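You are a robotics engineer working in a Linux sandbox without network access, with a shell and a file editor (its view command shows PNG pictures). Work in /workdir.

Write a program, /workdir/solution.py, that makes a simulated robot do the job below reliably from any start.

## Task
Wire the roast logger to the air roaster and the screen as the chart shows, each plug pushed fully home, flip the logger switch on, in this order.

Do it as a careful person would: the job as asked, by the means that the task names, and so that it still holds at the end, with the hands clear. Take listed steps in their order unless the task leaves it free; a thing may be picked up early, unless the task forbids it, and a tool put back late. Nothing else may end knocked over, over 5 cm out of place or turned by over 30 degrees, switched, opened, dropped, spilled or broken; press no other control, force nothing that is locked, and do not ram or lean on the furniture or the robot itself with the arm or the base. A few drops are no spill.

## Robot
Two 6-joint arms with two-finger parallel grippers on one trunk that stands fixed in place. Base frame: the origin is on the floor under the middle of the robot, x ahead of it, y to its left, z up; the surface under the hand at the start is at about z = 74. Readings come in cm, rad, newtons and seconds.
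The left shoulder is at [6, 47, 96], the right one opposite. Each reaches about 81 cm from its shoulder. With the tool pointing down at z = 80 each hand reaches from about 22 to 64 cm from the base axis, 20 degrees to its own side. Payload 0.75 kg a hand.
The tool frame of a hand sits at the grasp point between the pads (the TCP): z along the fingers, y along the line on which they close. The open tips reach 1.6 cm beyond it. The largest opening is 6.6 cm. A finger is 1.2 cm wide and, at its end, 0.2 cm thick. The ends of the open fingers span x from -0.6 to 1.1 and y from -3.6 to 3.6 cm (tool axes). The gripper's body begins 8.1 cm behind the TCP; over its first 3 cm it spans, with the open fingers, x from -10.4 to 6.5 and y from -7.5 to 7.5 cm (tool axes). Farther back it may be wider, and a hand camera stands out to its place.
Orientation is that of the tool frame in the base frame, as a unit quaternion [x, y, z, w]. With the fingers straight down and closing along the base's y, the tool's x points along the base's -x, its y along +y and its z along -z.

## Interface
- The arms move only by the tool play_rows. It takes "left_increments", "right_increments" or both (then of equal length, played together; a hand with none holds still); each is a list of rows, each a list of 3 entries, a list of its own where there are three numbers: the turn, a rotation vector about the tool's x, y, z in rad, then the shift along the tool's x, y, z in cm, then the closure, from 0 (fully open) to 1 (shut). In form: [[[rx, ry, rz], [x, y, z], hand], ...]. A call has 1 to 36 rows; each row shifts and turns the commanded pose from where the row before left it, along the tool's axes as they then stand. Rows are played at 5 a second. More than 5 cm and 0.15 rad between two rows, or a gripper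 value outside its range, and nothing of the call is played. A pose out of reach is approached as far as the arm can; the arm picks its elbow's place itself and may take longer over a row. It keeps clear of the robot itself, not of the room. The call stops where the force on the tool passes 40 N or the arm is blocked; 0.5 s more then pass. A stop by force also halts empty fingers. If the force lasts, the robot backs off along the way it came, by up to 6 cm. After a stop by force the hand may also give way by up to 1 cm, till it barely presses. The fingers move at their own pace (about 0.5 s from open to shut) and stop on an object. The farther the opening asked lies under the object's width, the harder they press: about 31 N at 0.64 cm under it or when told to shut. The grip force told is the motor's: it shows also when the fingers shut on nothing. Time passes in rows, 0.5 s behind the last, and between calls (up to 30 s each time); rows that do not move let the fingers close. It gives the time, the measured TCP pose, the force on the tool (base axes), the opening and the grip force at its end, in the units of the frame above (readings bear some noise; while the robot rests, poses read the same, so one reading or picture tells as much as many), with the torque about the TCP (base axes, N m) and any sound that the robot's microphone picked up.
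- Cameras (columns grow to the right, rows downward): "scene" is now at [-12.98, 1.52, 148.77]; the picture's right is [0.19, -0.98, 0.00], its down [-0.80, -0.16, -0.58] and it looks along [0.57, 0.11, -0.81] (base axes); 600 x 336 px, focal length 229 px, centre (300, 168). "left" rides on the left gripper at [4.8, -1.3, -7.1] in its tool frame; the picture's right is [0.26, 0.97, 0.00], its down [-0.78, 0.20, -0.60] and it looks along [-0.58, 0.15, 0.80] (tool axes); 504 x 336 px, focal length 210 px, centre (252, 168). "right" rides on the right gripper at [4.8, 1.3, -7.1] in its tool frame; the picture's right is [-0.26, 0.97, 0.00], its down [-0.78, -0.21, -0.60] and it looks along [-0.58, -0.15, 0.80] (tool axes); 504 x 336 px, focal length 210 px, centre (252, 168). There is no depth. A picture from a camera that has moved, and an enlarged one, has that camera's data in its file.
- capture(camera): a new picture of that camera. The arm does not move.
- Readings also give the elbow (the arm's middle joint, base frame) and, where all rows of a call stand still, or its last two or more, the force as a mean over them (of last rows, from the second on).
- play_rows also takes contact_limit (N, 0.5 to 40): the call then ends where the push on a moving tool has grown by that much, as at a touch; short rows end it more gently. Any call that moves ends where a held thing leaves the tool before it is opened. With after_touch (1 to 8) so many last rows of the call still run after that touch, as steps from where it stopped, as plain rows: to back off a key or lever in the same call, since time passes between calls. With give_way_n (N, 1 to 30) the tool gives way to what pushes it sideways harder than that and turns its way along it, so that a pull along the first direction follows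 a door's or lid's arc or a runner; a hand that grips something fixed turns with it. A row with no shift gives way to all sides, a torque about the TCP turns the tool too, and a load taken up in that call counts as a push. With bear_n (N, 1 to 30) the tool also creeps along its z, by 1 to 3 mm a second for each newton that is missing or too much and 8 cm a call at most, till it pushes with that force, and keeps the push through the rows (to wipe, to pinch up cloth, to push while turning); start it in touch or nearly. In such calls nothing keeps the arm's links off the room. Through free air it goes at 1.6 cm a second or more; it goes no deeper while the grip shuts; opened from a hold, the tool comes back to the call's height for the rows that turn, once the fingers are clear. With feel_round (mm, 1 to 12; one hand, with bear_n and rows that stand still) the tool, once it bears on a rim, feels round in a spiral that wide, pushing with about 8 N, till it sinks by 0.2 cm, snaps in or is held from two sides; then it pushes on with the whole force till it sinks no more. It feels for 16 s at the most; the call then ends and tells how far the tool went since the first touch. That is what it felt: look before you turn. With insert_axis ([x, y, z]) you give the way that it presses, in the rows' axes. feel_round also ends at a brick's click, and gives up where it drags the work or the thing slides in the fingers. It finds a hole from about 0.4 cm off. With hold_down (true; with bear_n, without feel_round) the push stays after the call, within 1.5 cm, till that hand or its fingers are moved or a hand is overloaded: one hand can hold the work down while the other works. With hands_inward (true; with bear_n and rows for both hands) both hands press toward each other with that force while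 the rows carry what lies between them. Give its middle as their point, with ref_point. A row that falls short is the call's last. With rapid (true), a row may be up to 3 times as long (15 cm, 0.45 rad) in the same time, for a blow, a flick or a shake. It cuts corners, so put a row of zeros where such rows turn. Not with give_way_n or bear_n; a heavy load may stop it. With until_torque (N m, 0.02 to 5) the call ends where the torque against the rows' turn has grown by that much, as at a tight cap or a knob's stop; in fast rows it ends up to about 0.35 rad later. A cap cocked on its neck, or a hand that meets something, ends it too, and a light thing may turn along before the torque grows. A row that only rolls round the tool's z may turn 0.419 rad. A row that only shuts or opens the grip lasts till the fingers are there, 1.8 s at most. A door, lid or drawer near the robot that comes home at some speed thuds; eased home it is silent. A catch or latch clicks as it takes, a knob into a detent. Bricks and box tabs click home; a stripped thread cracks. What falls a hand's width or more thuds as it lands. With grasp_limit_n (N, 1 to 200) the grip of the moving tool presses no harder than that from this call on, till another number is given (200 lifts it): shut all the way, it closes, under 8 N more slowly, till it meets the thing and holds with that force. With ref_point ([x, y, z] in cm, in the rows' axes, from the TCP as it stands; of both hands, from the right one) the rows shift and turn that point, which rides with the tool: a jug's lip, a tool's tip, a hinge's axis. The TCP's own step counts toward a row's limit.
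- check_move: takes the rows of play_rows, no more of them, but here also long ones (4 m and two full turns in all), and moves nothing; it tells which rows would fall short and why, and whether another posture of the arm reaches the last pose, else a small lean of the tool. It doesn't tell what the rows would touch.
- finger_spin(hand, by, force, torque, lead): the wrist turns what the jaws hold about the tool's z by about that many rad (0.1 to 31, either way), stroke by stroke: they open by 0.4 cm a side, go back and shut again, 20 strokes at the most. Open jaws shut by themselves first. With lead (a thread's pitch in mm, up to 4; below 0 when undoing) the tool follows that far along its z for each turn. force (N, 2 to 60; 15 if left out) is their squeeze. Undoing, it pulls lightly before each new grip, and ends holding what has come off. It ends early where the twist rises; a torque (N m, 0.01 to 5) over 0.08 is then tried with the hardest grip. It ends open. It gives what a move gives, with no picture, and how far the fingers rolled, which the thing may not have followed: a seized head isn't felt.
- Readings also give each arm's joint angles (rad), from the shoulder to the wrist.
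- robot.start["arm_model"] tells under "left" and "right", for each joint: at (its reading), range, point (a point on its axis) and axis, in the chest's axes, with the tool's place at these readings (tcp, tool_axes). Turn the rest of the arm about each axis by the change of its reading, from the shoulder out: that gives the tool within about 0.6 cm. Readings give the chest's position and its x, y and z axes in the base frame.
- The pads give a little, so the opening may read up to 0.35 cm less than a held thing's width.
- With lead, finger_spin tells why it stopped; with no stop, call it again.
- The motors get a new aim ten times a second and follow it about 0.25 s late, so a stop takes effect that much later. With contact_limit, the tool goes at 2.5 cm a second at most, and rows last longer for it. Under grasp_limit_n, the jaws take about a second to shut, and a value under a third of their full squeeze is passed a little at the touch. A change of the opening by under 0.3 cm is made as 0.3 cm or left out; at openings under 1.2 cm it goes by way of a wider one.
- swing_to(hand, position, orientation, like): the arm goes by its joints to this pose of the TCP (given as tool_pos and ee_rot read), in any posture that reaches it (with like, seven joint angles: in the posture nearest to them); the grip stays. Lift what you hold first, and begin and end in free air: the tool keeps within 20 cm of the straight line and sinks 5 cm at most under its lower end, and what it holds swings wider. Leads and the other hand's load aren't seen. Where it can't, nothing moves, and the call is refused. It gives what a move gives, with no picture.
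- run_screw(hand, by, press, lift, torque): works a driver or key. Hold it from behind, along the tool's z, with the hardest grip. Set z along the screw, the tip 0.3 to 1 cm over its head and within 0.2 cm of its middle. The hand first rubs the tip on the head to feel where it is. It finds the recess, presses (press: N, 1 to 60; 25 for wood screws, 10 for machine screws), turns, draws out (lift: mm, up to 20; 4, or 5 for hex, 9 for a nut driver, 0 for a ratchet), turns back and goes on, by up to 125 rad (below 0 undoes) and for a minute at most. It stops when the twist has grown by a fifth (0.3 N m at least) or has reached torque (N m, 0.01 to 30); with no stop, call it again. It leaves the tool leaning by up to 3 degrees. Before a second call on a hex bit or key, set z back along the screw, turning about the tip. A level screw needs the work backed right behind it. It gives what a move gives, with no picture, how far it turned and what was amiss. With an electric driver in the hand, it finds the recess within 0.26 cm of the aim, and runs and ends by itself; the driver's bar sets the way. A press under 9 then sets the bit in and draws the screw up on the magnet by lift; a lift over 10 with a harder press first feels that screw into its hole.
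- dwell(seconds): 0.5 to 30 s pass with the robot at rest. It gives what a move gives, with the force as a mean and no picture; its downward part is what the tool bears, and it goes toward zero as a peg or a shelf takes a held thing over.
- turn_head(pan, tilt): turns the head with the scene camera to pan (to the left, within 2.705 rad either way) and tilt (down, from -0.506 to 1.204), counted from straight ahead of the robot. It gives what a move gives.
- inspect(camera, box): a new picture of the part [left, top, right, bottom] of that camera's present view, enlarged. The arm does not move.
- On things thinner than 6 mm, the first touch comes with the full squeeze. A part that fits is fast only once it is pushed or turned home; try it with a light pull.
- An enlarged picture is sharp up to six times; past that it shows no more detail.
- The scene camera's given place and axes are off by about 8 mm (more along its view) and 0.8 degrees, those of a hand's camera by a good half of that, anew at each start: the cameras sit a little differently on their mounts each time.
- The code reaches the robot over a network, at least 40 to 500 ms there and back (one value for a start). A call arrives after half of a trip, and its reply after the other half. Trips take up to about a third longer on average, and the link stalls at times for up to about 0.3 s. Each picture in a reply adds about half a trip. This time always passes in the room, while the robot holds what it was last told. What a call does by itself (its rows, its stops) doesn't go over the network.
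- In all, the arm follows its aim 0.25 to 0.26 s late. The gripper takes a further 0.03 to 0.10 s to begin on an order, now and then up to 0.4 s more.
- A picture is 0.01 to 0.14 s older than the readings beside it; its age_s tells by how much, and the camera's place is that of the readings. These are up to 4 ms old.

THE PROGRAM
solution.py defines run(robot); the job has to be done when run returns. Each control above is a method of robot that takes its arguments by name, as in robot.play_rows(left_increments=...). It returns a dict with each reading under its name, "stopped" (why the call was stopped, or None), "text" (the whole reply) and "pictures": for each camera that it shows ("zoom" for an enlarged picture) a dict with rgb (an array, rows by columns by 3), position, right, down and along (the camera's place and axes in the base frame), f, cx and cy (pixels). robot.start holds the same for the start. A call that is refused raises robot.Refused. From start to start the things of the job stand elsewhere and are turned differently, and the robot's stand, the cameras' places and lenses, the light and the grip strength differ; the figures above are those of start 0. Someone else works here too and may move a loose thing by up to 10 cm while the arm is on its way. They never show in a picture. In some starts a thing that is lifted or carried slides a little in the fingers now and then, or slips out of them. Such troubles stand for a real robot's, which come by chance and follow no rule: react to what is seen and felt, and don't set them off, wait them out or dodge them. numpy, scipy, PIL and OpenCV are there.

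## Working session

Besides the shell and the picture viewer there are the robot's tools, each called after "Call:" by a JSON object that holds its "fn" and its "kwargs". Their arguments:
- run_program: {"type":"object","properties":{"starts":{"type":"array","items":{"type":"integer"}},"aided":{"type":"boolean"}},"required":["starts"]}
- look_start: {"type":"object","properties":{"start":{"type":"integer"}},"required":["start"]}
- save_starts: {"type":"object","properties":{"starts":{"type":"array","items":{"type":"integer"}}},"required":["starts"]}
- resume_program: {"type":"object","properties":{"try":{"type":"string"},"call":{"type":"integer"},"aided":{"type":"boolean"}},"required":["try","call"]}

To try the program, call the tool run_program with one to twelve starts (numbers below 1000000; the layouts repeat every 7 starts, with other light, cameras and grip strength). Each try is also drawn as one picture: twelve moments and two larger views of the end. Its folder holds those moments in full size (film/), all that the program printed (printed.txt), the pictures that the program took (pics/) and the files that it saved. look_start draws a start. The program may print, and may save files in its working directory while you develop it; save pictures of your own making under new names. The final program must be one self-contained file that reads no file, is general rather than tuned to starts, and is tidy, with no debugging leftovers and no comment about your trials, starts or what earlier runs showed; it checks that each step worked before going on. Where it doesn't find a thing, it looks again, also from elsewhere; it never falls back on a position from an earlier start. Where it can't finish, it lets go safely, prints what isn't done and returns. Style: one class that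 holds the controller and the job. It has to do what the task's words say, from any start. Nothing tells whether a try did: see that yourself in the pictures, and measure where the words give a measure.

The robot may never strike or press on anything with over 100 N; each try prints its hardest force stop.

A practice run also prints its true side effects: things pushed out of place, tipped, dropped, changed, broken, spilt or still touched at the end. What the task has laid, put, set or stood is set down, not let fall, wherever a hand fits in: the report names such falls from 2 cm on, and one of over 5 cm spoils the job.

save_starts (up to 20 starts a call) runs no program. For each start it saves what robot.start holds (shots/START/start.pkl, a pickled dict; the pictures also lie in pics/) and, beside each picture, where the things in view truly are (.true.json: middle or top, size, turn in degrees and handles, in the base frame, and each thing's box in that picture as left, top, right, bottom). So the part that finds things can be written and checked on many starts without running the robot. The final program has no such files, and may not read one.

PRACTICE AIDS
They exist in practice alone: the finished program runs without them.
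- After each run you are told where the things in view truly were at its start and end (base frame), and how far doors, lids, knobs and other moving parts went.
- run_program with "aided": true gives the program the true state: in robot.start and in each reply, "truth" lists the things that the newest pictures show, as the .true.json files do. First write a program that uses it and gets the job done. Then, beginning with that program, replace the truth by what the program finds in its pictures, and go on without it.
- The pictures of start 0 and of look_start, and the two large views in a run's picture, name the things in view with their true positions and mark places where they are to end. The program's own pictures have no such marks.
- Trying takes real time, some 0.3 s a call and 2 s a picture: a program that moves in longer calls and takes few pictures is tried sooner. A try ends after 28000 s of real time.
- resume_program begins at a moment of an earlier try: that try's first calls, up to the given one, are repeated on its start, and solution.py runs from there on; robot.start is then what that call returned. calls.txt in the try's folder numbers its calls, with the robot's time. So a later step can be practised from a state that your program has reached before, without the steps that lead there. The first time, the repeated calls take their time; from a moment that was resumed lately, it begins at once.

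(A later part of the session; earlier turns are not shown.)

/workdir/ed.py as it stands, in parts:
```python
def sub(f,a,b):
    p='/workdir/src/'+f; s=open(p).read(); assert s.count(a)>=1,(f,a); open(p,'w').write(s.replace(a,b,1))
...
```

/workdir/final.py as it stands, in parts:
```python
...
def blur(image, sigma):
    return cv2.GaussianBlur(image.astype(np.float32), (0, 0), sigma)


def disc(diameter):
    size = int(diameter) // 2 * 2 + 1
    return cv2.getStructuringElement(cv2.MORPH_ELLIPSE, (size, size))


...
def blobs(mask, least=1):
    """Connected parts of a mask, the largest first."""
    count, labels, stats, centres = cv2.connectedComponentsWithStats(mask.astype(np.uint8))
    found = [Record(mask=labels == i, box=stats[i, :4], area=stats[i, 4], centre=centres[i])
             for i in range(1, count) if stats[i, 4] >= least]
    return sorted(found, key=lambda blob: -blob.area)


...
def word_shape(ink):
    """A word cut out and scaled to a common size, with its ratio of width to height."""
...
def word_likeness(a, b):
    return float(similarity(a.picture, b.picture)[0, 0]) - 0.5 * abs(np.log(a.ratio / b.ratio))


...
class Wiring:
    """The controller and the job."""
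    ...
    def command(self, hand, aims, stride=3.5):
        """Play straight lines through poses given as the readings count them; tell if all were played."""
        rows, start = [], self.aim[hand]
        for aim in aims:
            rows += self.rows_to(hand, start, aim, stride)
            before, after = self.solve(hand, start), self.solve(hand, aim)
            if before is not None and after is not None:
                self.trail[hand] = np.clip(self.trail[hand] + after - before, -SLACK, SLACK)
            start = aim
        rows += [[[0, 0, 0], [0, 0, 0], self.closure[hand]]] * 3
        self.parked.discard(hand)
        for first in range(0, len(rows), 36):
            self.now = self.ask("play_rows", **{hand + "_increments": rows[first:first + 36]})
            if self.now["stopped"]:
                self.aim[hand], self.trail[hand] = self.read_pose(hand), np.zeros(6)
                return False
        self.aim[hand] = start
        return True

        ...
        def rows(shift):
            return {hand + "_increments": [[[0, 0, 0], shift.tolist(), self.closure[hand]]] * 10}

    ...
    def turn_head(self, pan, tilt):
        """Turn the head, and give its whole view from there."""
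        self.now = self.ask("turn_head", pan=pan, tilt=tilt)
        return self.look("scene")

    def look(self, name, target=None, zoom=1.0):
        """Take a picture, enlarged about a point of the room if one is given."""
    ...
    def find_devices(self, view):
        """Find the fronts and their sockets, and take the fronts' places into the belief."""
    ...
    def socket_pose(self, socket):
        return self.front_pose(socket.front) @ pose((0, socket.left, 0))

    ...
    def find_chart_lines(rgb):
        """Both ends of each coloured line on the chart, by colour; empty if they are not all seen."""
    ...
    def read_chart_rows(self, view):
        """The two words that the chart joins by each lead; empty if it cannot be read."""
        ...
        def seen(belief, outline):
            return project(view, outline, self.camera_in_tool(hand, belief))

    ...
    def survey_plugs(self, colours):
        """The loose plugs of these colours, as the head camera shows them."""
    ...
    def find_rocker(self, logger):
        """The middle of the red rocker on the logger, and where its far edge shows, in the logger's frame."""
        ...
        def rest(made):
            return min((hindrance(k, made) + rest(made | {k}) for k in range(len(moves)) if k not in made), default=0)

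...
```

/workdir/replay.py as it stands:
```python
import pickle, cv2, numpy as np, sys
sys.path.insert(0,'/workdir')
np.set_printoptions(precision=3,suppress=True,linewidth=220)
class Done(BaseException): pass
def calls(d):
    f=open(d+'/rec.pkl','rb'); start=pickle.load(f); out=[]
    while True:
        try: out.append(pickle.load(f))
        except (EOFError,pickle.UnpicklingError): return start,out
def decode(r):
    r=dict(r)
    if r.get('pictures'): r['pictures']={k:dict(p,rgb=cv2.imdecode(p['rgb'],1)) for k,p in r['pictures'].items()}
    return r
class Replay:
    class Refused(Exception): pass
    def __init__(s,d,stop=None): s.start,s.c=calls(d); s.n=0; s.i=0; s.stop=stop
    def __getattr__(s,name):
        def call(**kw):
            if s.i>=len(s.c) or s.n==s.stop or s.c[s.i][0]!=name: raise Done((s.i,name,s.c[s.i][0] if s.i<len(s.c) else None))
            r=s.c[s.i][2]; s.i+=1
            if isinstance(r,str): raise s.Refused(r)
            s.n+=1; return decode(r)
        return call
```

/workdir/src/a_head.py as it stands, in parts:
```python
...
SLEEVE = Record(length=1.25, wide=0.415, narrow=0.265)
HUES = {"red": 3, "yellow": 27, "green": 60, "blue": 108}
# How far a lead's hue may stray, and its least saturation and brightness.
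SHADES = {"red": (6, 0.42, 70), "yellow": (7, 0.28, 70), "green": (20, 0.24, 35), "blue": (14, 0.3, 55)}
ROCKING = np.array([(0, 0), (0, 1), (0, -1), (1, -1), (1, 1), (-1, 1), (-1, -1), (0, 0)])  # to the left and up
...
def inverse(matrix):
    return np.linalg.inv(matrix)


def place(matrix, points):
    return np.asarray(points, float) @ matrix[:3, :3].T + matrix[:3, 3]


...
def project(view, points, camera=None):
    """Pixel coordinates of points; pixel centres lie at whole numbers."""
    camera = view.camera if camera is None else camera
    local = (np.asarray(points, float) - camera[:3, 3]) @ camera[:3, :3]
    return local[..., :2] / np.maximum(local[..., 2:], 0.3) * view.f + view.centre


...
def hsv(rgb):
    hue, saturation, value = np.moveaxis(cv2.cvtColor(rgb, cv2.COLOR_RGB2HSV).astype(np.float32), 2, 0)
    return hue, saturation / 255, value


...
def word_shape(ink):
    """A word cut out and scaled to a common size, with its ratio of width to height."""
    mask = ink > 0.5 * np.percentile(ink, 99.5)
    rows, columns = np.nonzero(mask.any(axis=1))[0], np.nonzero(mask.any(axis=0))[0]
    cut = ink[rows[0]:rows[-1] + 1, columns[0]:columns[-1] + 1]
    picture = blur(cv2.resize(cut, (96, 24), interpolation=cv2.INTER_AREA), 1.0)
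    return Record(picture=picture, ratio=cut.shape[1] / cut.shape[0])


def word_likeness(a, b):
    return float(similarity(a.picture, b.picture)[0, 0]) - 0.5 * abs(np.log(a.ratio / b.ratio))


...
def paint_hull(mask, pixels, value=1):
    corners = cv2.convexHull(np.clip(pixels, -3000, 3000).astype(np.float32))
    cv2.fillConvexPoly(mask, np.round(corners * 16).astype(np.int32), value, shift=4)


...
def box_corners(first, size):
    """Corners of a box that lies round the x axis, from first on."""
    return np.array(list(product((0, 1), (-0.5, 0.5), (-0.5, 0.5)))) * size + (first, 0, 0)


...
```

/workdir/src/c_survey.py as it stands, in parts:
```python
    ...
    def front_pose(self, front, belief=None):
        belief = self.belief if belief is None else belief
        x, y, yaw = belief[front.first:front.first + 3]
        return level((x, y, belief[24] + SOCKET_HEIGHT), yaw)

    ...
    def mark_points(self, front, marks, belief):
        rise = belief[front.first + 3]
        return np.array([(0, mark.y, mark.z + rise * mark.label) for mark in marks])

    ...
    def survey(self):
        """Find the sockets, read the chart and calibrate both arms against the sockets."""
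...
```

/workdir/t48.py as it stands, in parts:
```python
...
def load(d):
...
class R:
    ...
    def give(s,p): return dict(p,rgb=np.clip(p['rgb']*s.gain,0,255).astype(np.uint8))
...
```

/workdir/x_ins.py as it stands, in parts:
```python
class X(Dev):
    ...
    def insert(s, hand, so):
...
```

```bash
cd /workdir; python3 - <<'EOF'
import cv2, numpy as np, glob
import importlib.util
sp=importlib.util.spec_from_file_location('s','/workdir/final.py'); S=importlib.util.module_from_spec(sp); sp.loader.exec_module(S)
ims=[]
for d,ns,g in (('runs/036_start82',(9,10,11),1),(sorted(glob.glob('runs/*_start8'))[-1],(9,10,11),1),(sorted(glob.glob('runs/*_start43'))[-1],(9,10,11),1.12)):
  print(d, [p.split('/')[-1] for p in sorted(glob.glob(d+'/pics/*.png'))[3:14]])
  for n in ns:
    f=glob.glob(f'{d}/pics/{n:03d}_*.png')
    im=np.clip(cv2.imread(f[0])*g,0,255).astype(np.uint8) if f else np.zeros((336,600,3),np.uint8)
    lines=S.Wiring.find_chart_lines(im[...,::-1].copy())
    for k,v in lines.items(): cv2.line(im,tuple(v[0].astype(int)),tuple(v[1].astype(int)),(255,0,255),1)
    ims.append(cv2.resize(im,(600,336)))
cv2.imwrite('v/a.png',np.vstack([np.hstack(ims[i:i+3]) for i in (0,3,6)]))
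EOF
```

```text
runs/036_start82 ['005_scene.png', '006_zoom.png', '007_zoom.png', '008_zoom.png', '009_zoom.png', '010_zoom.png', '011_zoom.png', '012_zoom.png', '013_zoom.png', '014_zoom.png', '015_zoom.png']
runs/005_start8 ['005_scene.png', '006_zoom.png', '007_zoom.png', '008_zoom.png', '009_zoom.png', '010_zoom.png', '014_zoom.png', '016_zoom.png', '019_zoom.png', '021_zoom.png', '023_zoom.png']
runs/031_start43 ['005_scene.png', '006_zoom.png', '007_zoom.png', '008_zoom.png', '009_zoom.png', '010_zoom.png', '011_zoom.png', '012_zoom.png', '013_zoom.png', '015_zoom.png', '018_zoom.png']
```

View /workdir/v/a.png

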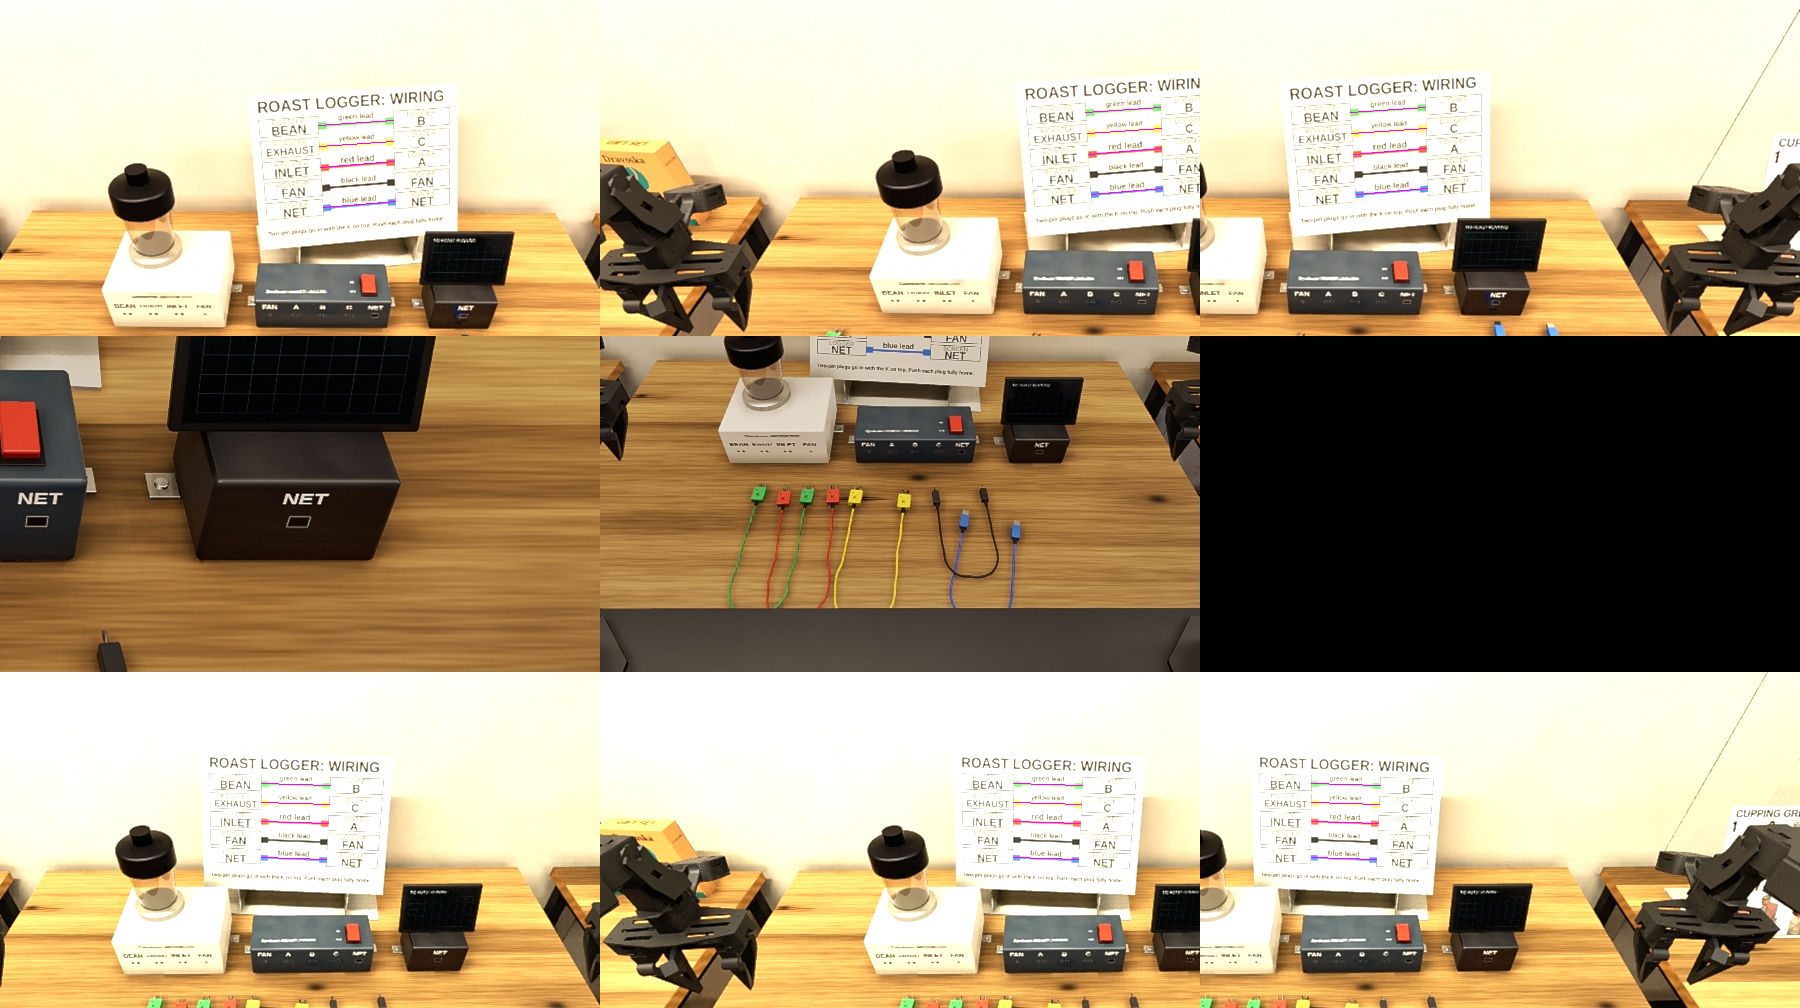

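```bash
cd /workdir; cat > t49.py <<'EOF'
import sys; sys.argv=[0,'final.py','[]']
exec(open('t48.py').read())
out=[]
for name,g in (('82',1),('43',1.12),('82',1.12),('25',1.12)):
    p=seen[name]; r=R(p,np.array([g]*3)); w=S.Wiring(r); w.find_devices(w.turn_head(0,0.78))
    print(name,g,[round(q['f']/p[0]['f'],1) for q in p])
    socks=sorted(w.sockets,key=lambda s:-w.socket_pose(s)[1,3])
    for k,q in enumerate(p[4:],4):
        v=S.Record(rgb=np.ascontiguousarray(r.give(q)['rgb']))
        try: rows=w.read_chart_rows(v)
        except Exception as e: print(' ',k,e); continue
        if not rows: print(' ',k,'no lines'); continue
        L=[rows[c][0] for c in ('green','yellow','red','black')]+[rows[c][1] for c in ('black','red','green','yellow')]+rows['blue']
        print(' ',k,round(q['f']/p[0]['f'],1),np.round([S.word_likeness(a,s.word) for a,s in zip(L,socks)],2))
        last=v.rgb,L
    out.append(np.vstack([last[0][...,::-1]]+[cv2.resize(np.hstack([cv2.cvtColor(cv2.normalize(x.picture,None,0,255,32).astype(np.uint8),8) for x in ws]),(600,24)) for ws in (last[1],[s.word for s in socks])]))
cv2.imwrite('v/a.png',np.vstack([np.hstack(out[:2]),np.hstack(out[2:])]))
EOF
python3 t49.py
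```

```text
73 starts
82 1 [1.0, 6.0, 6.0, 6.0, 2.2, 2.2, 2.2, 3.5, 4.2, 3.5, 4.3, 3.5, 4.2]
  4 2.2 [0.84 0.52 0.65 0.88 0.72 0.78 0.51 0.83 0.65 0.55]
  5 2.2 [ 0.52 -0.94 -0.19  0.57 -0.11 -0.55 -0.73  0.04  0.34 -0.08]
  6 2.2 [0.82 0.46 0.69 0.79 0.6  0.86 0.53 0.64 0.53 0.55]
  7 3.5 [0.85 0.22 0.71 0.83 0.67 0.83 0.49 0.5  0.53 0.69]
  8 4.2 [ 0.84 -0.05  0.82  0.82  0.63  0.79  0.5   0.44  0.48  0.7 ]
  9 3.5 [ 0.68 -0.38  0.43  0.66 -1.11 -0.38 -0.05 -0.48  0.37 -0.83]
  10 4.3 [ 0.72  0.25  0.55  0.69  0.54  0.67  0.28 -0.17  0.36  0.32]
  11 3.5 [0.83 0.22 0.71 0.83 0.66 0.8  0.49 0.51 0.52 0.68]
  12 4.2 [ 0.83 -0.05  0.82  0.81  0.64  0.83  0.5   0.43  0.48  0.71]
43 1.12 [1.0, 6.0, 6.0, 6.0, 2.2, 2.2, 2.2, 3.5, 4.6]
  4 2.2 [0.7  0.58 0.51 0.76 0.7  0.81 0.64 0.66 0.36 0.58]
  5 2.2 [0.66 0.65 0.62 0.86 0.69 0.87 0.63 0.75 0.33 0.55]
  6 2.2 [0.7  0.6  0.56 0.78 0.7  0.81 0.64 0.65 0.29 0.59]
  7 3.5 [0.86 0.46 0.86 0.85 0.74 0.79 0.55 0.57 0.58 0.56]
  8 4.6 [0.79 0.33 0.87 0.84 0.72 0.81 0.44 0.63 0.7  0.59]
82 1.12 [1.0, 6.0, 6.0, 6.0, 2.2, 2.2, 2.2, 3.5, 4.2, 3.5, 4.3, 3.5, 4.2]
  4 2.2 [0.8  0.37 0.43 0.77 0.6  0.68 0.48 0.62 0.51 0.29]
  5 index 0 is out of bounds for axis 0 with size 0
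  6 2.2 [0.78 0.5  0.51 0.69 0.55 0.86 0.51 0.5  0.29 0.45]
  7 3.5 [ 0.73  0.05  0.54  0.75  0.54  0.61  0.4  -0.13  0.38  0.34]
  8 4.2 [ 0.76 -0.01  0.58  0.74  0.6   0.66  0.38 -0.19  0.43  0.41]
  9 3.5 [ 0.51 -0.95  0.34  0.6  -1.13 -0.38 -0.07 -0.46  0.38 -0.8 ]
  10 index 0 is out of bounds for axis 0 with size 0
  11 3.5 [ 0.77  0.03  0.53  0.75  0.52  0.61  0.36 -0.14  0.37  0.34]
  12 4.2 [ 0.75 -0.14  0.48  0.75  0.59  0.64  0.22 -0.04  0.39  0.48]
25 1.12 [1.0, 6.0, 6.0, 6.0, 2.2, 2.2, 2.2, 3.5, 4.4]
  4 2.2 [-0.1   0.83  0.83  0.88  0.85  0.73  0.75  0.82  0.74  0.76]
  5 2.2 [ 0.81  0.82  0.86  0.93  0.89  0.89 -0.42  0.81  0.71  0.82]
  6 2.2 [-0.21  0.78  0.82  0.84  0.85  0.82 -0.66  0.75  0.79  0.71]
  7 3.5 [0.9  0.73 0.88 0.93 0.91 0.81 0.76 0.82 0.85 0.84]
  8 4.4 [0.9  0.7  0.92 0.94 0.85 0.82 0.61 0.83 0.8  0.86]
```

View /workdir/v/a.png

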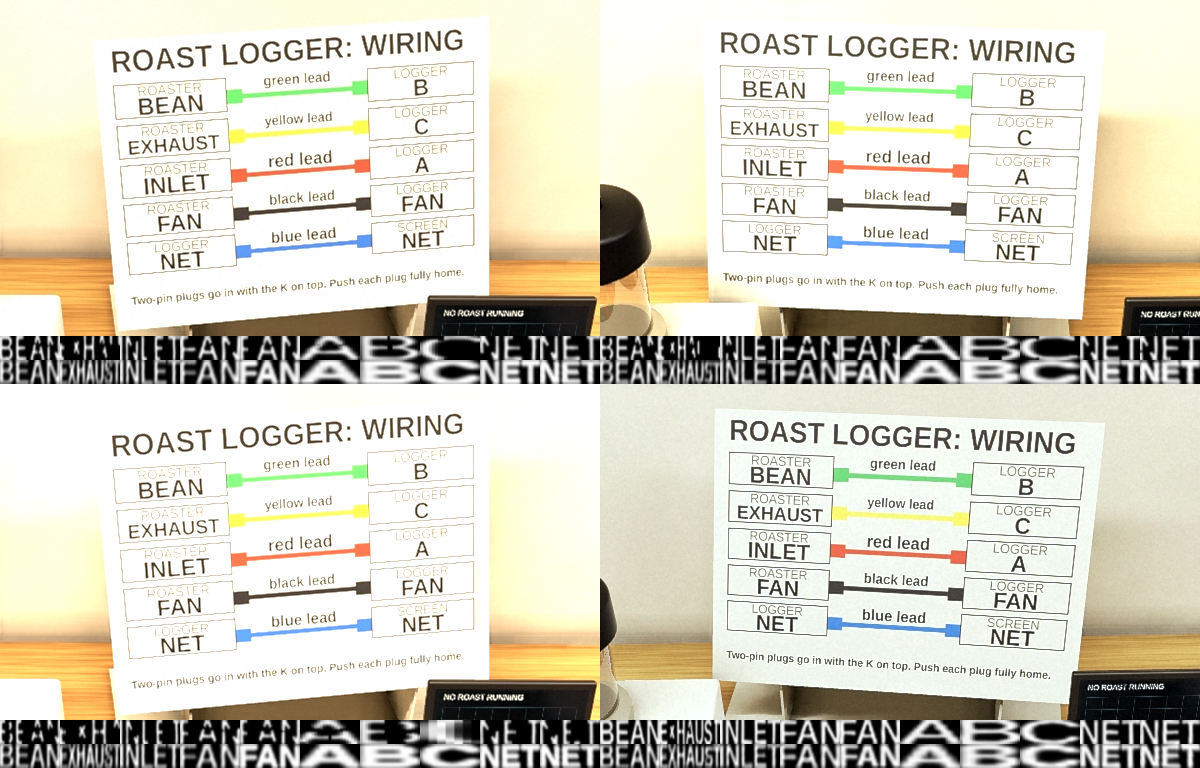

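```bash
cd /workdir; cat > t50.py <<'EOF'
import sys; sys.argv=[0,'final.py','[]']
exec(open('t48.py').read())
data=[]
for name,p in seen.items():
    close=[q for q in p[4:] if 3.7<q['f']/p[0]['f']<5.9 or (q['f']/p[0]['f']>3 and q is p[5])]
    if not close: continue
    for g in (1,1.12,0.8):
        r=R(p,np.array([g]*3)); w=S.Wiring(r); w.find_devices(w.turn_head(0,0.78))
        socks=sorted(w.sockets,key=lambda s:-w.socket_pose(s)[1,3])
        rgb=np.ascontiguousarray(r.give(close[0])['rgb']); lines=w.find_chart_lines(rgb)
        if not lines: print('no lines',name,g); continue
        order=['green','yellow','red','blue']
        corners=np.array([[(u,150+70*s) for u in (220,470)] for s in (0,1,2,4)],np.float32)
        warp,_=cv2.findHomography(np.concatenate([lines[c] for c in order]),corners.reshape(-1,2))
        data.append((name,g,cv2.warpPerspective(rgb.max(axis=2),warp,(690,560),flags=cv2.INTER_CUBIC),[vars(s.word) for s in socks]))
pickle.dump(data,open('sheets.pkl','wb')); print(len(data))
EOF
python3 t50.py; cat > t51.py <<'EOF'
import pickle, numpy as np, cv2
from final import *
data=pickle.load(open('sheets.pkl','rb'))
cells=[(0,35),(1,35),(2,35),(3,35),(3,483),(2,483),(0,483),(1,483),(4,35),(4,483)]
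def old(ink,row,left):
    bold = cv2.morphologyEx(ink, cv2.MORPH_OPEN, np.ones((4, 4))) > 0.4 * np.percentile(ink, 99)
    return (ink * cv2.dilate(bold.astype(np.uint8), disc(7)))[row-8:row+24,left:left+172]
def rel(k,t,d=7):
    def f(ink,row,left):
        c=ink[row-8:row+24,left:left+172]; core=cv2.morphologyEx(c, cv2.MORPH_OPEN, np.ones((k,k)))
        return c*cv2.dilate(np.uint8(core>t*core.max()),disc(d))
    return f
def hull(s,t):
    def f(ink,row,left):
        c=ink[row-8:row+24,left:left+172]; core=blur(c,s)
        x,y,w,h=cv2.boundingRect(np.uint8(core>t*core.max()))
        return c[max(0,y-2):y+h+2,max(0,x-3):x+w+3]
    return f
def hull2(k,t):
    def f(ink,row,left):
        c=ink[row-8:row+24,left:left+172]; core=cv2.morphologyEx(c, cv2.MORPH_OPEN, np.ones((k,k)))
        x,y,w,h=cv2.boundingRect(np.uint8(core>t*core.max()))
        return c[max(0,y-2):y+h+2,max(0,x-3):x+w+3]
    return f
def letters(t):
    def f(ink,row,left):
        c=ink[row-8:row+24,left:left+172]
        keep=[b.mask for b in blobs(c>t*c.max()) if b.box[3]>11 and b.area>0.2*b.box[2]*b.box[3] and b.box[3]<28]
        return c*cv2.dilate(np.uint8(np.any(keep,axis=0)),disc(5))
    return f
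V={'old':old,'rel4.4':rel(4,.4),'rel4.3':rel(4,.3),'rel3.5':rel(3,.5),'rel3.6':rel(3,.6),'rel3.5d9':rel(3,.5,9),'hull2.5':hull(2,.5),'hull2.6':hull(2,.6),'h2_4.4':hull2(4,.4),'h2_3.55':hull2(3,.55),'let.5':letters(.5),'let.6':letters(.6)}
inks=[np.clip(cv2.dilate(blur(s,2),disc(41))-s,0,None) for _,_,s,_ in data]
for name,f in V.items():
    res=[]
    for (n,g,s,ws),ink in zip(data,inks):
        try:
            L=np.array([[word_likeness(a,Record(**w)) for w in ws] for a in [word_shape(f(ink,150+70*r,l)) for r,l in cells]])
            P=[0,1,2,5,6,7]; M=L[np.ix_(P,P)]; res.append((np.diag(L).min(),(np.diag(M)-(M-9*np.eye(6)).max(axis=1)).min(),n,g))
        except Exception: res.append((-9,-9,n,g))
    a=np.array([r[:2] for r in res]); print(name,'min-likeness pct',np.percentile(a[:,0],[0,1,5,50]).round(2),'fails',(a[:,0]<0.4).sum(),'margin',np.percentile(a[:,1],[0,5,50]).round(2),[r[2:] for r in sorted(res)[:3]])
EOF
python3 t51.py
```

```text
73 starts
216
old min-likeness pct [-0.19  0.01  0.53  0.73] fails 4 margin [-0.09  0.24  0.36] [('82', 1.12), ('82', 0.8), ('82', 1)]
rel4.4 min-likeness pct [0.43 0.48 0.57 0.78] fails 0 margin [0.11 0.25 0.36] [('82', 1.12), ('43', 1.12), ('82', 1)]
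rel4.3 min-likeness pct [0.49 0.53 0.62 0.8 ] fails 0 margin [0.11 0.25 0.36] [('82', 1.12), ('43', 1.12), ('82', 1)]
rel3.5 min-likeness pct [0.4  0.53 0.63 0.81] fails 1 margin [0.11 0.25 0.36] [('82', 1.12), ('43', 1.12), ('82', 1)]
rel3.6 min-likeness pct [0.33 0.47 0.56 0.79] fails 2 margin [0.11 0.25 0.36] [('82', 1.12), ('43', 1.12), ('31', 1.12)]
rel3.5d9 min-likeness pct [0.47 0.53 0.62 0.81] fails 0 margin [0.11 0.25 0.36] [('82', 1.12), ('43', 1.12), ('82', 1)]
hull2.5 min-likeness pct [0.33 0.43 0.62 0.81] fails 2 margin [0.11 0.25 0.35] [('82', 1), ('82', 0.8), ('82', 1.12)]
hull2.6 min-likeness pct [0.33 0.43 0.62 0.81] fails 2 margin [0.11 0.25 0.35] [('82', 1), ('82', 0.8), ('82', 1.12)]
h2_4.4 min-likeness pct [0.33 0.43 0.59 0.8 ] fails 2 margin [0.11 0.25 0.35] [('82', 1), ('82', 0.8), ('82', 1.12)]
h2_3.55 min-likeness pct [0.33 0.43 0.62 0.81] fails 2 margin [0.11 0.25 0.35] [('82', 1), ('82', 0.8), ('82', 1.12)]
let.5 min-likeness pct [-9. -9. -9. -9.] fails 216 margin [-9. -9. -9.] [('0', 0.8), ('0', 1), ('0', 1.12)]
let.6 min-likeness pct [-9. -9. -9. -9.] fails 216 margin [-9. -9. -9.] [('0', 0.8), ('0', 1), ('0', 1.12)]
```

```bash
cd /workdir; cat > /tmp/e.py <<'EOF'
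import sys; sys.path.insert(0,'/workdir')
from ed import sub, method
sub('a_head.py','''    mask = ink > 0.5 * np.percentile(ink, 99.5)''','''    mask = ink >= 0.5 * np.percentile(ink, 99.5)''')
sub('a_head.py','''def word_likeness(a, b):''','''def bold_print(ink):
    """The ink of the thickest strokes, without fine print and frames."""
    core = cv2.morphologyEx(ink, cv2.MORPH_OPEN, np.ones((4, 4)))
    return ink * cv2.dilate(np.uint8(core > 0.3 * core.max()), disc(7))


def word_likeness(a, b):''')
sub('c_survey.py','''        bold = cv2.morphologyEx(ink, cv2.MORPH_OPEN, np.ones((4, 4))) > 0.4 * np.percentile(ink, 99)
        ink = ink * cv2.dilate(bold.astype(np.uint8), disc(7))
        return {colour: [word_shape(ink[row - 8:row + 24, left:left + 172]) for left in (35, 483)]
''','''        return {colour: [word_shape(bold_print(ink[row - 8:row + 24, left:left + 172])) for left in (35, 483)]
''')
EOF
python3 /tmp/e.py; python3 mkfinal.py final.py
cat > t52.py <<'EOF'
"""survey + plug finding + rocker on recorded runs with colour casts"""
import sys, glob, io, contextlib, os
os.environ['OMP_NUM_THREADS']='1'; os.environ['OPENBLAS_NUM_THREADS']='1'
from replay import *
cv2.setNumThreads(1)
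import final as S
class R:
    class Refused(Exception): pass
    def __init__(s,start,c,gain):
        s.start=start; s.gain=np.array(gain); s.i=0
        s.scene=[(k,x) for k,x in enumerate(c) if x[1].get('camera')=='scene']
        s.rest=[x for x in c if x[1].get('camera')!='scene' and x[0]!='turn_head']; s.head=next(x for x in c if x[0]=='turn_head')[2]; s.pool=s.scene[:24]
    def give(s,r):
        r=decode(r); r['pictures']={k:dict(p,rgb=np.clip(p['rgb']*s.gain,0,255).astype(np.uint8)) for k,p in r.get('pictures',{}).items()}; return r
    def turn_head(s,pan,tilt):
        if pan or tilt!=0.78: raise Done('head')
        return s.head
    def next(s,name):
        x=s.rest[s.i]; s.i+=1
        if x[0]!=name: raise Done(('order',s.i))
        return s.give(x[2])
    def play_rows(s,**k): return s.next('play_rows')
    def capture(s,camera): return s.give(s.scene[0][1][2])
    def inspect(s,camera,box):
        if camera!='scene': return s.next('inspect')
        return s.give(min((x for _,x in s.pool if 'box' in x[1]),key=lambda x:np.abs(np.subtract(x[1]['box'],box)).sum())[2])
class W(S.Wiring):
    def calibrate_mount(s,h):
        ok=S.Wiring.calibrate_mount(s,h)
        if not ok: s.ev.append('mount-'+h)
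        return ok
    def register(s,view,front,wide=False,**k):
        ok=S.Wiring.register(s,view,front,wide,**k)
        if not ok and wide: s.ev.append('reg%s-%s'%('1' if k.get('least')==7 else '',view.name))
        return ok
dirs={}
for d in sorted(glob.glob('runs/03[0-7]_*/rec.pkl')): dirs[d.split('start')[1].split('/')[0]]=os.path.dirname(d)
part=int(sys.argv[1]); gains=eval(sys.argv[2])
for name,d in list(dirs.items())[part::2]:
    start,c=calls(d); line=[]
    if not any(x[0]=='turn_head' for x in c[:5]) or sum(x[0]=='turn_head' for x in c)>1: continue
    for g in gains:
        r=R(start,c,g); w=W(r); w.ev=[]
        try:
            with contextlib.redirect_stdout(io.StringIO()):
                w.survey(); plugs=w.survey_plugs(S.LEADS)
                cnt=[sum(p.colour==k for p in plugs) for k in S.LEADS]
                if min(cnt)<2: w.ev.append(str(cnt))
                logger=max(w.fronts,key=lambda f:len(f.kinds)); far=[]
                if any('bear_n' in x[1] for x in c):
                    for x in r.scene[-2:]: r.pool=[x]; far.append(w.find_rocker(logger).far)
                    if not far[1]<far[0]-0.25: w.ev.append('far%s'%np.round(far,2))
        except Done as e: w.ev.append('DIV%s'%e)
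        except Exception as e: w.ev.append('EXC '+str(e)[:40])
        line.append(','.join(w.ev) or '.')
    print(name,' | '.join(line),flush=True)
EOF
G="[(1,1,1),(1.05,1,0.9),(0.92,1,1.1),(0.8,0.8,0.8),(1.12,1.12,1.12),(0.95,1.04,0.95),(1.04,0.95,1.04)]"
(python3 t52.py 0 "$G" > /tmp/c0.txt 2>&1 &  python3 t52.py 1 "$G" > /tmp/c1.txt 2>&1; wait); cat /tmp/c0.txt /tmp/c1.txt
```

```text
unused top set()
unused methods set()
unread attributes set()
unknown self set()
1907 lines
Still running in the background as job /tmp/bash_jobs.1000/60733b7f73a2 (pid 13878).
```

```bash
cat /tmp/c0.txt /tmp/c1.txt | wc -l; cat /tmp/c0.txt /tmp/c1.txt | grep -vE '^[0-9]+ \. \| \. \| \. \| \. \| \. \| \. \| \.$' | cut -c1-260
```

```text
40
31 reg1-right | reg1-right | reg1-right | reg1-right | reg1-right | reg1-right | reg1-right
35 . | . | [2, 0, 2, 2, 2] | . | . | . | .
57 reg1-right | reg1-right | reg1-right | reg1-right | reg1-right | reg1-right | reg1-right
59 reg1-right | reg1-right | reg1-right | reg1-right | reg1-right | reg1-right | reg1-right
63 . | . | [2, 0, 2, 2, 2] | . | . | . | .
30 . | . | [2, 1, 2, 2, 2] | . | . | . | .
60 . | . | [2, 0, 2, 2, 2] | . | . | . | .
67 . | . | [2, 0, 2, 2, 2] | . | . | . | .
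77 reg-left | reg-left | reg-left | reg-left | reg-left | reg-left | reg-left
```

```bash
cd /workdir; cat > t53.py <<'EOF'
import sys; sys.argv=[0,0,'[]']
src=open('t52.py').read().split('part=int')[0]; exec(src)
for name in ('35','63','30','60','67','31','56','72'):
    start,c=calls(dirs[name]); r=R(start,c,(1,1,1)); w=W(r); w.ev=[]; w.survey()
    plugs=[p for p in w.survey_plugs(['yellow'])]
    out=[]
    for g in ((1,1,1),(0.92,1,1.1)):
        r.gain=np.array(g); v=w.look('scene',(w.row_of_fronts-15,0,w.table),3.5); h,s,val=S.hsv(v.rgb)
        wood=(np.abs(h-17)<7)&(s>0.3)&(val>0.6*np.percentile(val,80))
        m=np.zeros_like(v.hidden)
        for p in plugs: S.paint_hull(m,S.project(v,S.place(p.pose,S.box_corners(-3,(2.8,2.1,0))+(0,0,0.65))))
        m=m>0
        out.append('plug h%d s%.2f v%d mask%.2f wood h%d s%.2f n%.2f'%(np.median(h[m]),np.median(s[m]),np.median(val[m]),v.masks['yellow'][m].mean(),np.median(h[wood]),np.median(s[wood]),wood.mean()))
    print(name,' || '.join(out))
EOF
python3 t53.py
```

```text
35 plug h30 s0.48 v255 mask1.00 wood h18 s0.53 n0.74 || plug h36 s0.43 v255 mask0.10 wood h20 s0.44 n0.72
63 plug h29 s0.47 v255 mask1.00 wood h18 s0.59 n0.74 || plug h35 s0.40 v251 mask0.24 wood h20 s0.51 n0.73
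30 plug h30 s0.55 v255 mask0.99 wood h19 s0.60 n0.71 || plug h35 s0.50 v253 mask0.44 wood h21 s0.52 n0.68
60 plug h30 s0.55 v255 mask1.00 wood h18 s0.58 n0.72 || plug h35 s0.51 v255 mask0.17 wood h20 s0.50 n0.71
67 plug h30 s0.54 v255 mask1.00 wood h17 s0.61 n0.71 || plug h35 s0.50 v255 mask0.21 wood h19 s0.54 n0.70
31 plug h28 s0.48 v255 mask1.00 wood h17 s0.61 n0.71 || plug h34 s0.41 v248 mask0.70 wood h19 s0.53 n0.70
56 plug h27 s0.77 v241 mask1.00 wood h16 s0.64 n0.66 || plug h30 s0.72 v222 mask1.00 wood h18 s0.57 n0.64
72 plug h26 s0.79 v246 mask1.00 wood h17 s0.66 n0.73 || plug h29 s0.75 v226 mask1.00 wood h18 s0.60 n0.69
```

```bash
cd /workdir; python3 - <<'EOF'
from ed import sub
sub('a_head.py','"yellow": 27,','"yellow": 29,')
sub('a_head.py','"yellow": (7, 0.28, 70)','"yellow": (9, 0.28, 70)')
EOF
python3 mkfinal.py final.py
G="[(1,1,1),(0.92,1,1.1),(1.05,1,0.9)]"
(python3 t52.py 0 "$G" > /tmp/c0.txt 2>&1 &  python3 t52.py 1 "$G" > /tmp/c1.txt 2>&1; wait); cat /tmp/c0.txt /tmp/c1.txt | wc -l; cat /tmp/c0.txt /tmp/c1.txt | grep -vE '^[0-9]+ \. \| \. \| \.$' | cut -c1-200
```

```text
unused top set()
unused methods set()
unread attributes set()
unknown self set()
1907 lines
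40
31 reg1-right | reg1-right | reg1-right
57 reg1-right | reg1-right | reg1-right
59 reg1-right | reg1-right | reg1-right
77 reg-left | reg-left | reg-left
```

```bash
cd /workdir; python3 t48.py final.py "[(1,1,1),(1.05,1,0.9),(1.1,1,0.82),(0.92,1,1.1),(0.65,0.65,0.65),(1.12,1.12,1.12),(0.95,1.04,0.95),(1.04,0.95,1.04)]"
```

```text
73 starts
(1, 1, 1) 1 [('8', 'chart', 'retry')]
(1.05, 1, 0.9) 2 [('8', 'chart', 'retry'), ('82', 'second')]
(1.1, 1, 0.82) 2 [('8', 'chart', 'retry'), ('32', 'dev', 'the ten sockets were')]
(0.92, 1, 1.1) 1 [('8', 'chart', 'retry')]
(0.65, 0.65, 0.65) 1 [('8', 'chart', 'retry')]
(1.12, 1.12, 1.12) 1 [('8', 'chart', 'retry')]
(0.95, 1.04, 0.95) 1 [('8', 'chart', 'retry')]
(1.04, 0.95, 1.04) 1 [('8', 'chart', 'retry')]
```

```bash
cd /workdir; cat > t54.py <<'EOF'
import sys; sys.argv=[0,0,'[]']
src=open('t52.py').read().split('part=int')[0]; exec(src)
ims=[]
class W2(W):
    def search_front(s,view,front,wide):
        g=W.search_front(s,view,front,wide); s.guess=g; return g
    def match_marks(s,view,front,guess,reach):
        m,p=W.match_marks(s,view,front,guess,reach); s.counts.append(len(m)); return m,p
    def register(s,view,front,wide=False,**k):
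        s.counts=[]; cam=view.camera; ok=W.register(s,view,front,wide,**k)
        if wide and not ok:
            im=view.rgb[...,::-1].copy()
            for pose_,col in ((s.front_pose(front),(0,0,255)),(s.guess,(0,255,0))):
                for p in S.project(view,S.place(pose_,s.mark_points(front,front.marks,s.belief)),cam): cv2.circle(im,tuple(p.astype(int)),3,col,1)
            ims.append(im); print(name,view.name,s.counts,len(front.marks),(S.inverse(s.front_pose(front))@s.guess)[:3,3])
        elif wide: print('  ok',view.name,s.counts)
        return ok
for name in ('31','57','59','77'):
    start,c=calls(dirs[name]); r=R(start,c,(1,1,1)); w=W2(r); w.ev=[]; w.survey()
cv2.imwrite('v/a.png',np.vstack([np.hstack(ims[:2]),np.hstack(ims[2:4])]))
EOF
python3 t54.py
```

```text
  ok left [15, 15, 15]
31 right [7, 6] 15 [0.899 1.807 0.068]
  ok right [9, 9, 9]
  ok left [15, 15, 15]
57 right [6] 15 [-0.556  1.362  0.496]
  ok right [9, 9, 9]
  ok left [14, 13, 13]
59 right [6] 15 [-0.564  1.466  0.478]
  ok right [9, 9, 9]
  ok left [17, 17, 17]
77 left [8, 5, 1] 15 [-0.76   1.175 -2.455]
  ok right [9, 9, 9]
```

View /workdir/v/a.png

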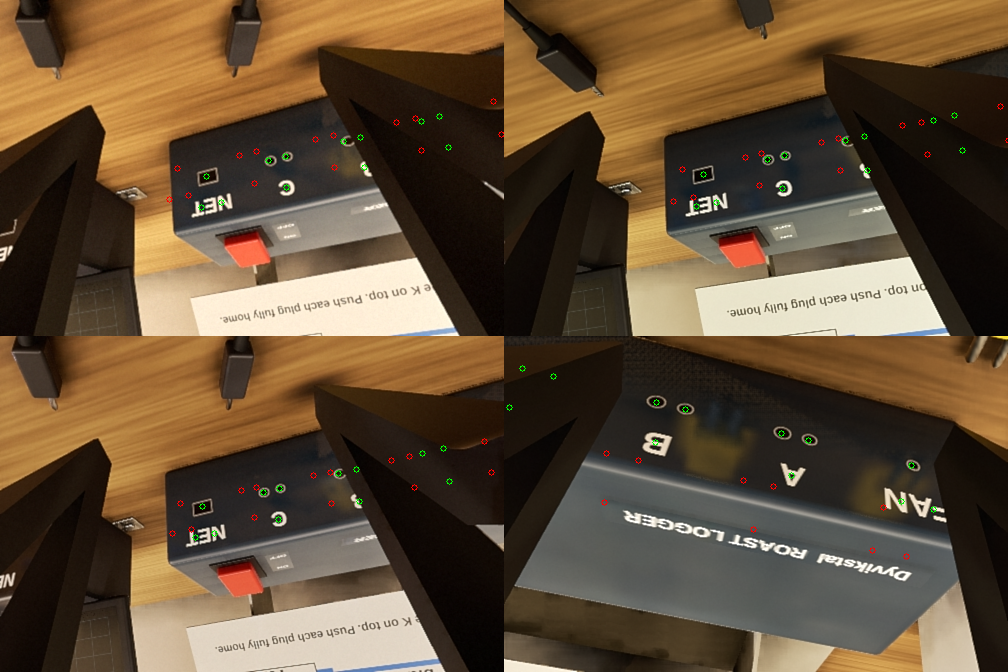

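```bash
cd /workdir; grep -E 'register|mount|short' runs/035_start77/log.txt | head -18 | cut -c1-170; python3 - <<'EOF'
from replay import *
s,c=calls('runs/035_start77')
for i,x in enumerate(c[:34]):
    if x[0]=='play_rows' and 'left_increments' in x[1]: print(i+1,x[2]['left_tool_pos'],np.round(x[2]['left_joint angles'],2),x[2]['left_force'])
EOF
```

```text
[13 14s] mount hand=left good=54 errors=[ 0.     0.     0.     0.     0.     0.    -0.018  0.137  0.56  -0.003 -0.003  0.001]
[15 16s] register good=17 surprise=2.429 play=[ 0.016 -0.002 -0.005  0.027 -0.04   0.01 ]
[17 19s] register good=8 surprise=1.622 play=[-0.023 -0.333 -0.267 -0.212 -0.234  0.002]
[19 22s] register good=11 surprise=0.564 play=[-0.009 -0.081 -0.145 -0.109 -0.111 -0.067]
[21 25s] register good=13 surprise=1.45 play=[-0.044 -0.028  0.22   0.213  0.419  0.224]
[23 27s] register good=5 surprise=0.096 play=[ 0.019  0.055  0.039  0.002  0.047 -0.026]
[25 30s] register good=6 surprise=0.792 play=[-0.147 -0.07  -0.038 -0.304  0.202 -0.142]
[32 42s] mount hand=right good=54 errors=[ 0.     0.     0.     0.     0.     0.    -0.171  0.052  0.681  0.002  0.001  0.004]
[34 44s] register good=9 surprise=3.623 play=[ 0.027  0.009 -0.013 -0.059  0.026 -0.014]
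[36 47s] register good=8 surprise=0.825 play=[-0.11  -0.241 -0.14  -0.137 -0.067  0.127]
[38 50s] register good=6 surprise=0.354 play=[-0.042  0.136 -0.036 -0.014 -0.333 -0.081]
[40 52s] register good=6 surprise=1.308 play=[-0.318 -0.156 -0.007 -0.51   0.41  -0.17 ]
[42 55s] register good=3 surprise=0.057 play=[ 0.    -0.025 -0.006 -0.106  0.056 -0.024]
[44 58s] register good=3 surprise=1.182 play=[-0.177 -0.464 -0.237 -0.238  0.254  0.028]
[46 60s] register good=3 surprise=0.485 play=[ 0.035 -0.246 -0.16  -0.155 -0.138 -0.108]
[162 236s] register good=2 surprise=0.008 play=[ 0.003 -0.045 -0.046 -0.008 -0.056  0.007]
[164 238s] register good=2 surprise=0.02 play=[ 0.032 -0.101 -0.069 -0.02  -0.054 -0.004]
[166 241s] register good=1 surprise=0.021 play=[-0.018 -0.107 -0.071 -0.047 -0.039 -0.001]
1 [27.98, 44.11, 103.94] [ 0.12 -0.45  0.    2.08  0.02  1.52  0.12] [2.8, -1.8, 1.2]
10 [32.6, 30.22, 90.0] [0.55 0.01 0.   2.12 0.02 1.02 0.55] [-4.4, 3.3, 0.2]
12 [33.14, 22.31, 90.12] [0.73 0.16 0.   1.92 0.01 1.06 0.72] [-4.4, 5.0, -0.6]
14 [40.95, 24.83, 84.5] [ 0.68  0.24  0.    2.1  -0.51  0.51  1.08] [0.8, -1.4, 2.9]
16 [46.73, 34.47, 84.8] [ 0.33  0.34  0.    1.87 -0.1   0.8   0.36] [-7.0, 2.0, 0.8]
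18 [46.59, 28.83, 80.72] [ 0.46  0.38  0.    2.08 -0.34  0.24  0.43] [2.1, -1.0, 2.5]
20 [46.25, 17.82, 81.88] [ 0.78  0.59  0.    1.6  -0.52  0.86  1.37] [-6.4, 6.7, 1.9]
22 [47.01, 7.15, 85.6] [ 0.83  0.83  0.    0.96 -0.16  1.27  0.83] [-8.8, 9.9, -0.1]
24 [46.73, 6.83, 79.64] [ 0.88  0.75  0.    1.39 -0.46  0.69  0.85] [6.7, -8.5, -3.9]
26 [47.32, 1.8, 84.36] [ 0.88  1.18  0.    0.32 -0.16  1.58  0.84] [9.1, -9.6, -2.0]
28 [27.11, 44.5, 103.9] [ 0.12 -0.45  0.    2.08  0.    1.56  0.1 ] [4.6, -1.3, 1.8]
```

```bash
cd /workdir; python3 mkfinal.py solution.py; cp solution.py final_039.py; rm -rf src_039; cp -r src src_039; diff final_036.py solution.py
```

```text
unused top set()
unused methods set()
unread attributes set()
unknown self set()
1907 lines
45c45
< HUES = {"red": 3, "yellow": 27, "green": 60, "blue": 108}
---
> HUES = {"red": 3, "yellow": 29, "green": 60, "blue": 108}
47c47
< SHADES = {"red": (6, 0.42, 70), "yellow": (7, 0.28, 70), "green": (20, 0.24, 35), "blue": (14, 0.3, 55)}
---
> SHADES = {"red": (6, 0.42, 70), "yellow": (9, 0.28, 70), "green": (20, 0.24, 35), "blue": (14, 0.3, 55)}
182a183,188
> def without_cast(rgb):
>     """A picture as it would look in white light, judged by its whitest parts."""
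>     white = np.median(rgb[whiteness(rgb) >= np.percentile(whiteness(rgb), 85)], axis=0)
>     return np.clip(rgb * (230 / np.maximum(white, 1)), 0, 255).astype(np.uint8)
> 
> 
224c230
<     mask = ink > 0.5 * np.percentile(ink, 99.5)
---
>     mask = ink >= 0.5 * np.percentile(ink, 99.5)
230a237,242
> def bold_print(ink):
>     """The ink of the thickest strokes, without fine print and frames."""
>     core = cv2.morphologyEx(ink, cv2.MORPH_OPEN, np.ones((4, 4)))
>     return ink * cv2.dilate(np.uint8(core > 0.3 * core.max()), disc(7))
> 
> 
867c879
<         hue, saturation, value = hsv(rgb)
---
>         hue, saturation, value = hsv(without_cast(rgb))
871,872c883,884
<             stray, pale = (7, 0.4) if HUES[colour] < 40 else (25, 0.2)
<             for blob in blobs((hue_distance(hue, colour) < stray) & (saturation > pale) & (value > 70), 30):
---
>             stray, chroma = (9, 60) if HUES[colour] < 40 else (25, 40)
>             for blob in blobs((hue_distance(hue, colour) < stray) & (saturation * value > chroma), 30):
902,904c914
<         bold = cv2.morphologyEx(ink, cv2.MORPH_OPEN, np.ones((4, 4))) > 0.4 * np.percentile(ink, 99)
<         ink = ink * cv2.dilate(bold.astype(np.uint8), disc(7))
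<         return {colour: [word_shape(ink[row - 8:row + 24, left:left + 172]) for left in (35, 483)]
---
>         return {colour: [word_shape(bold_print(ink[row - 8:row + 24, left:left + 172])) for left in (35, 483)]
```

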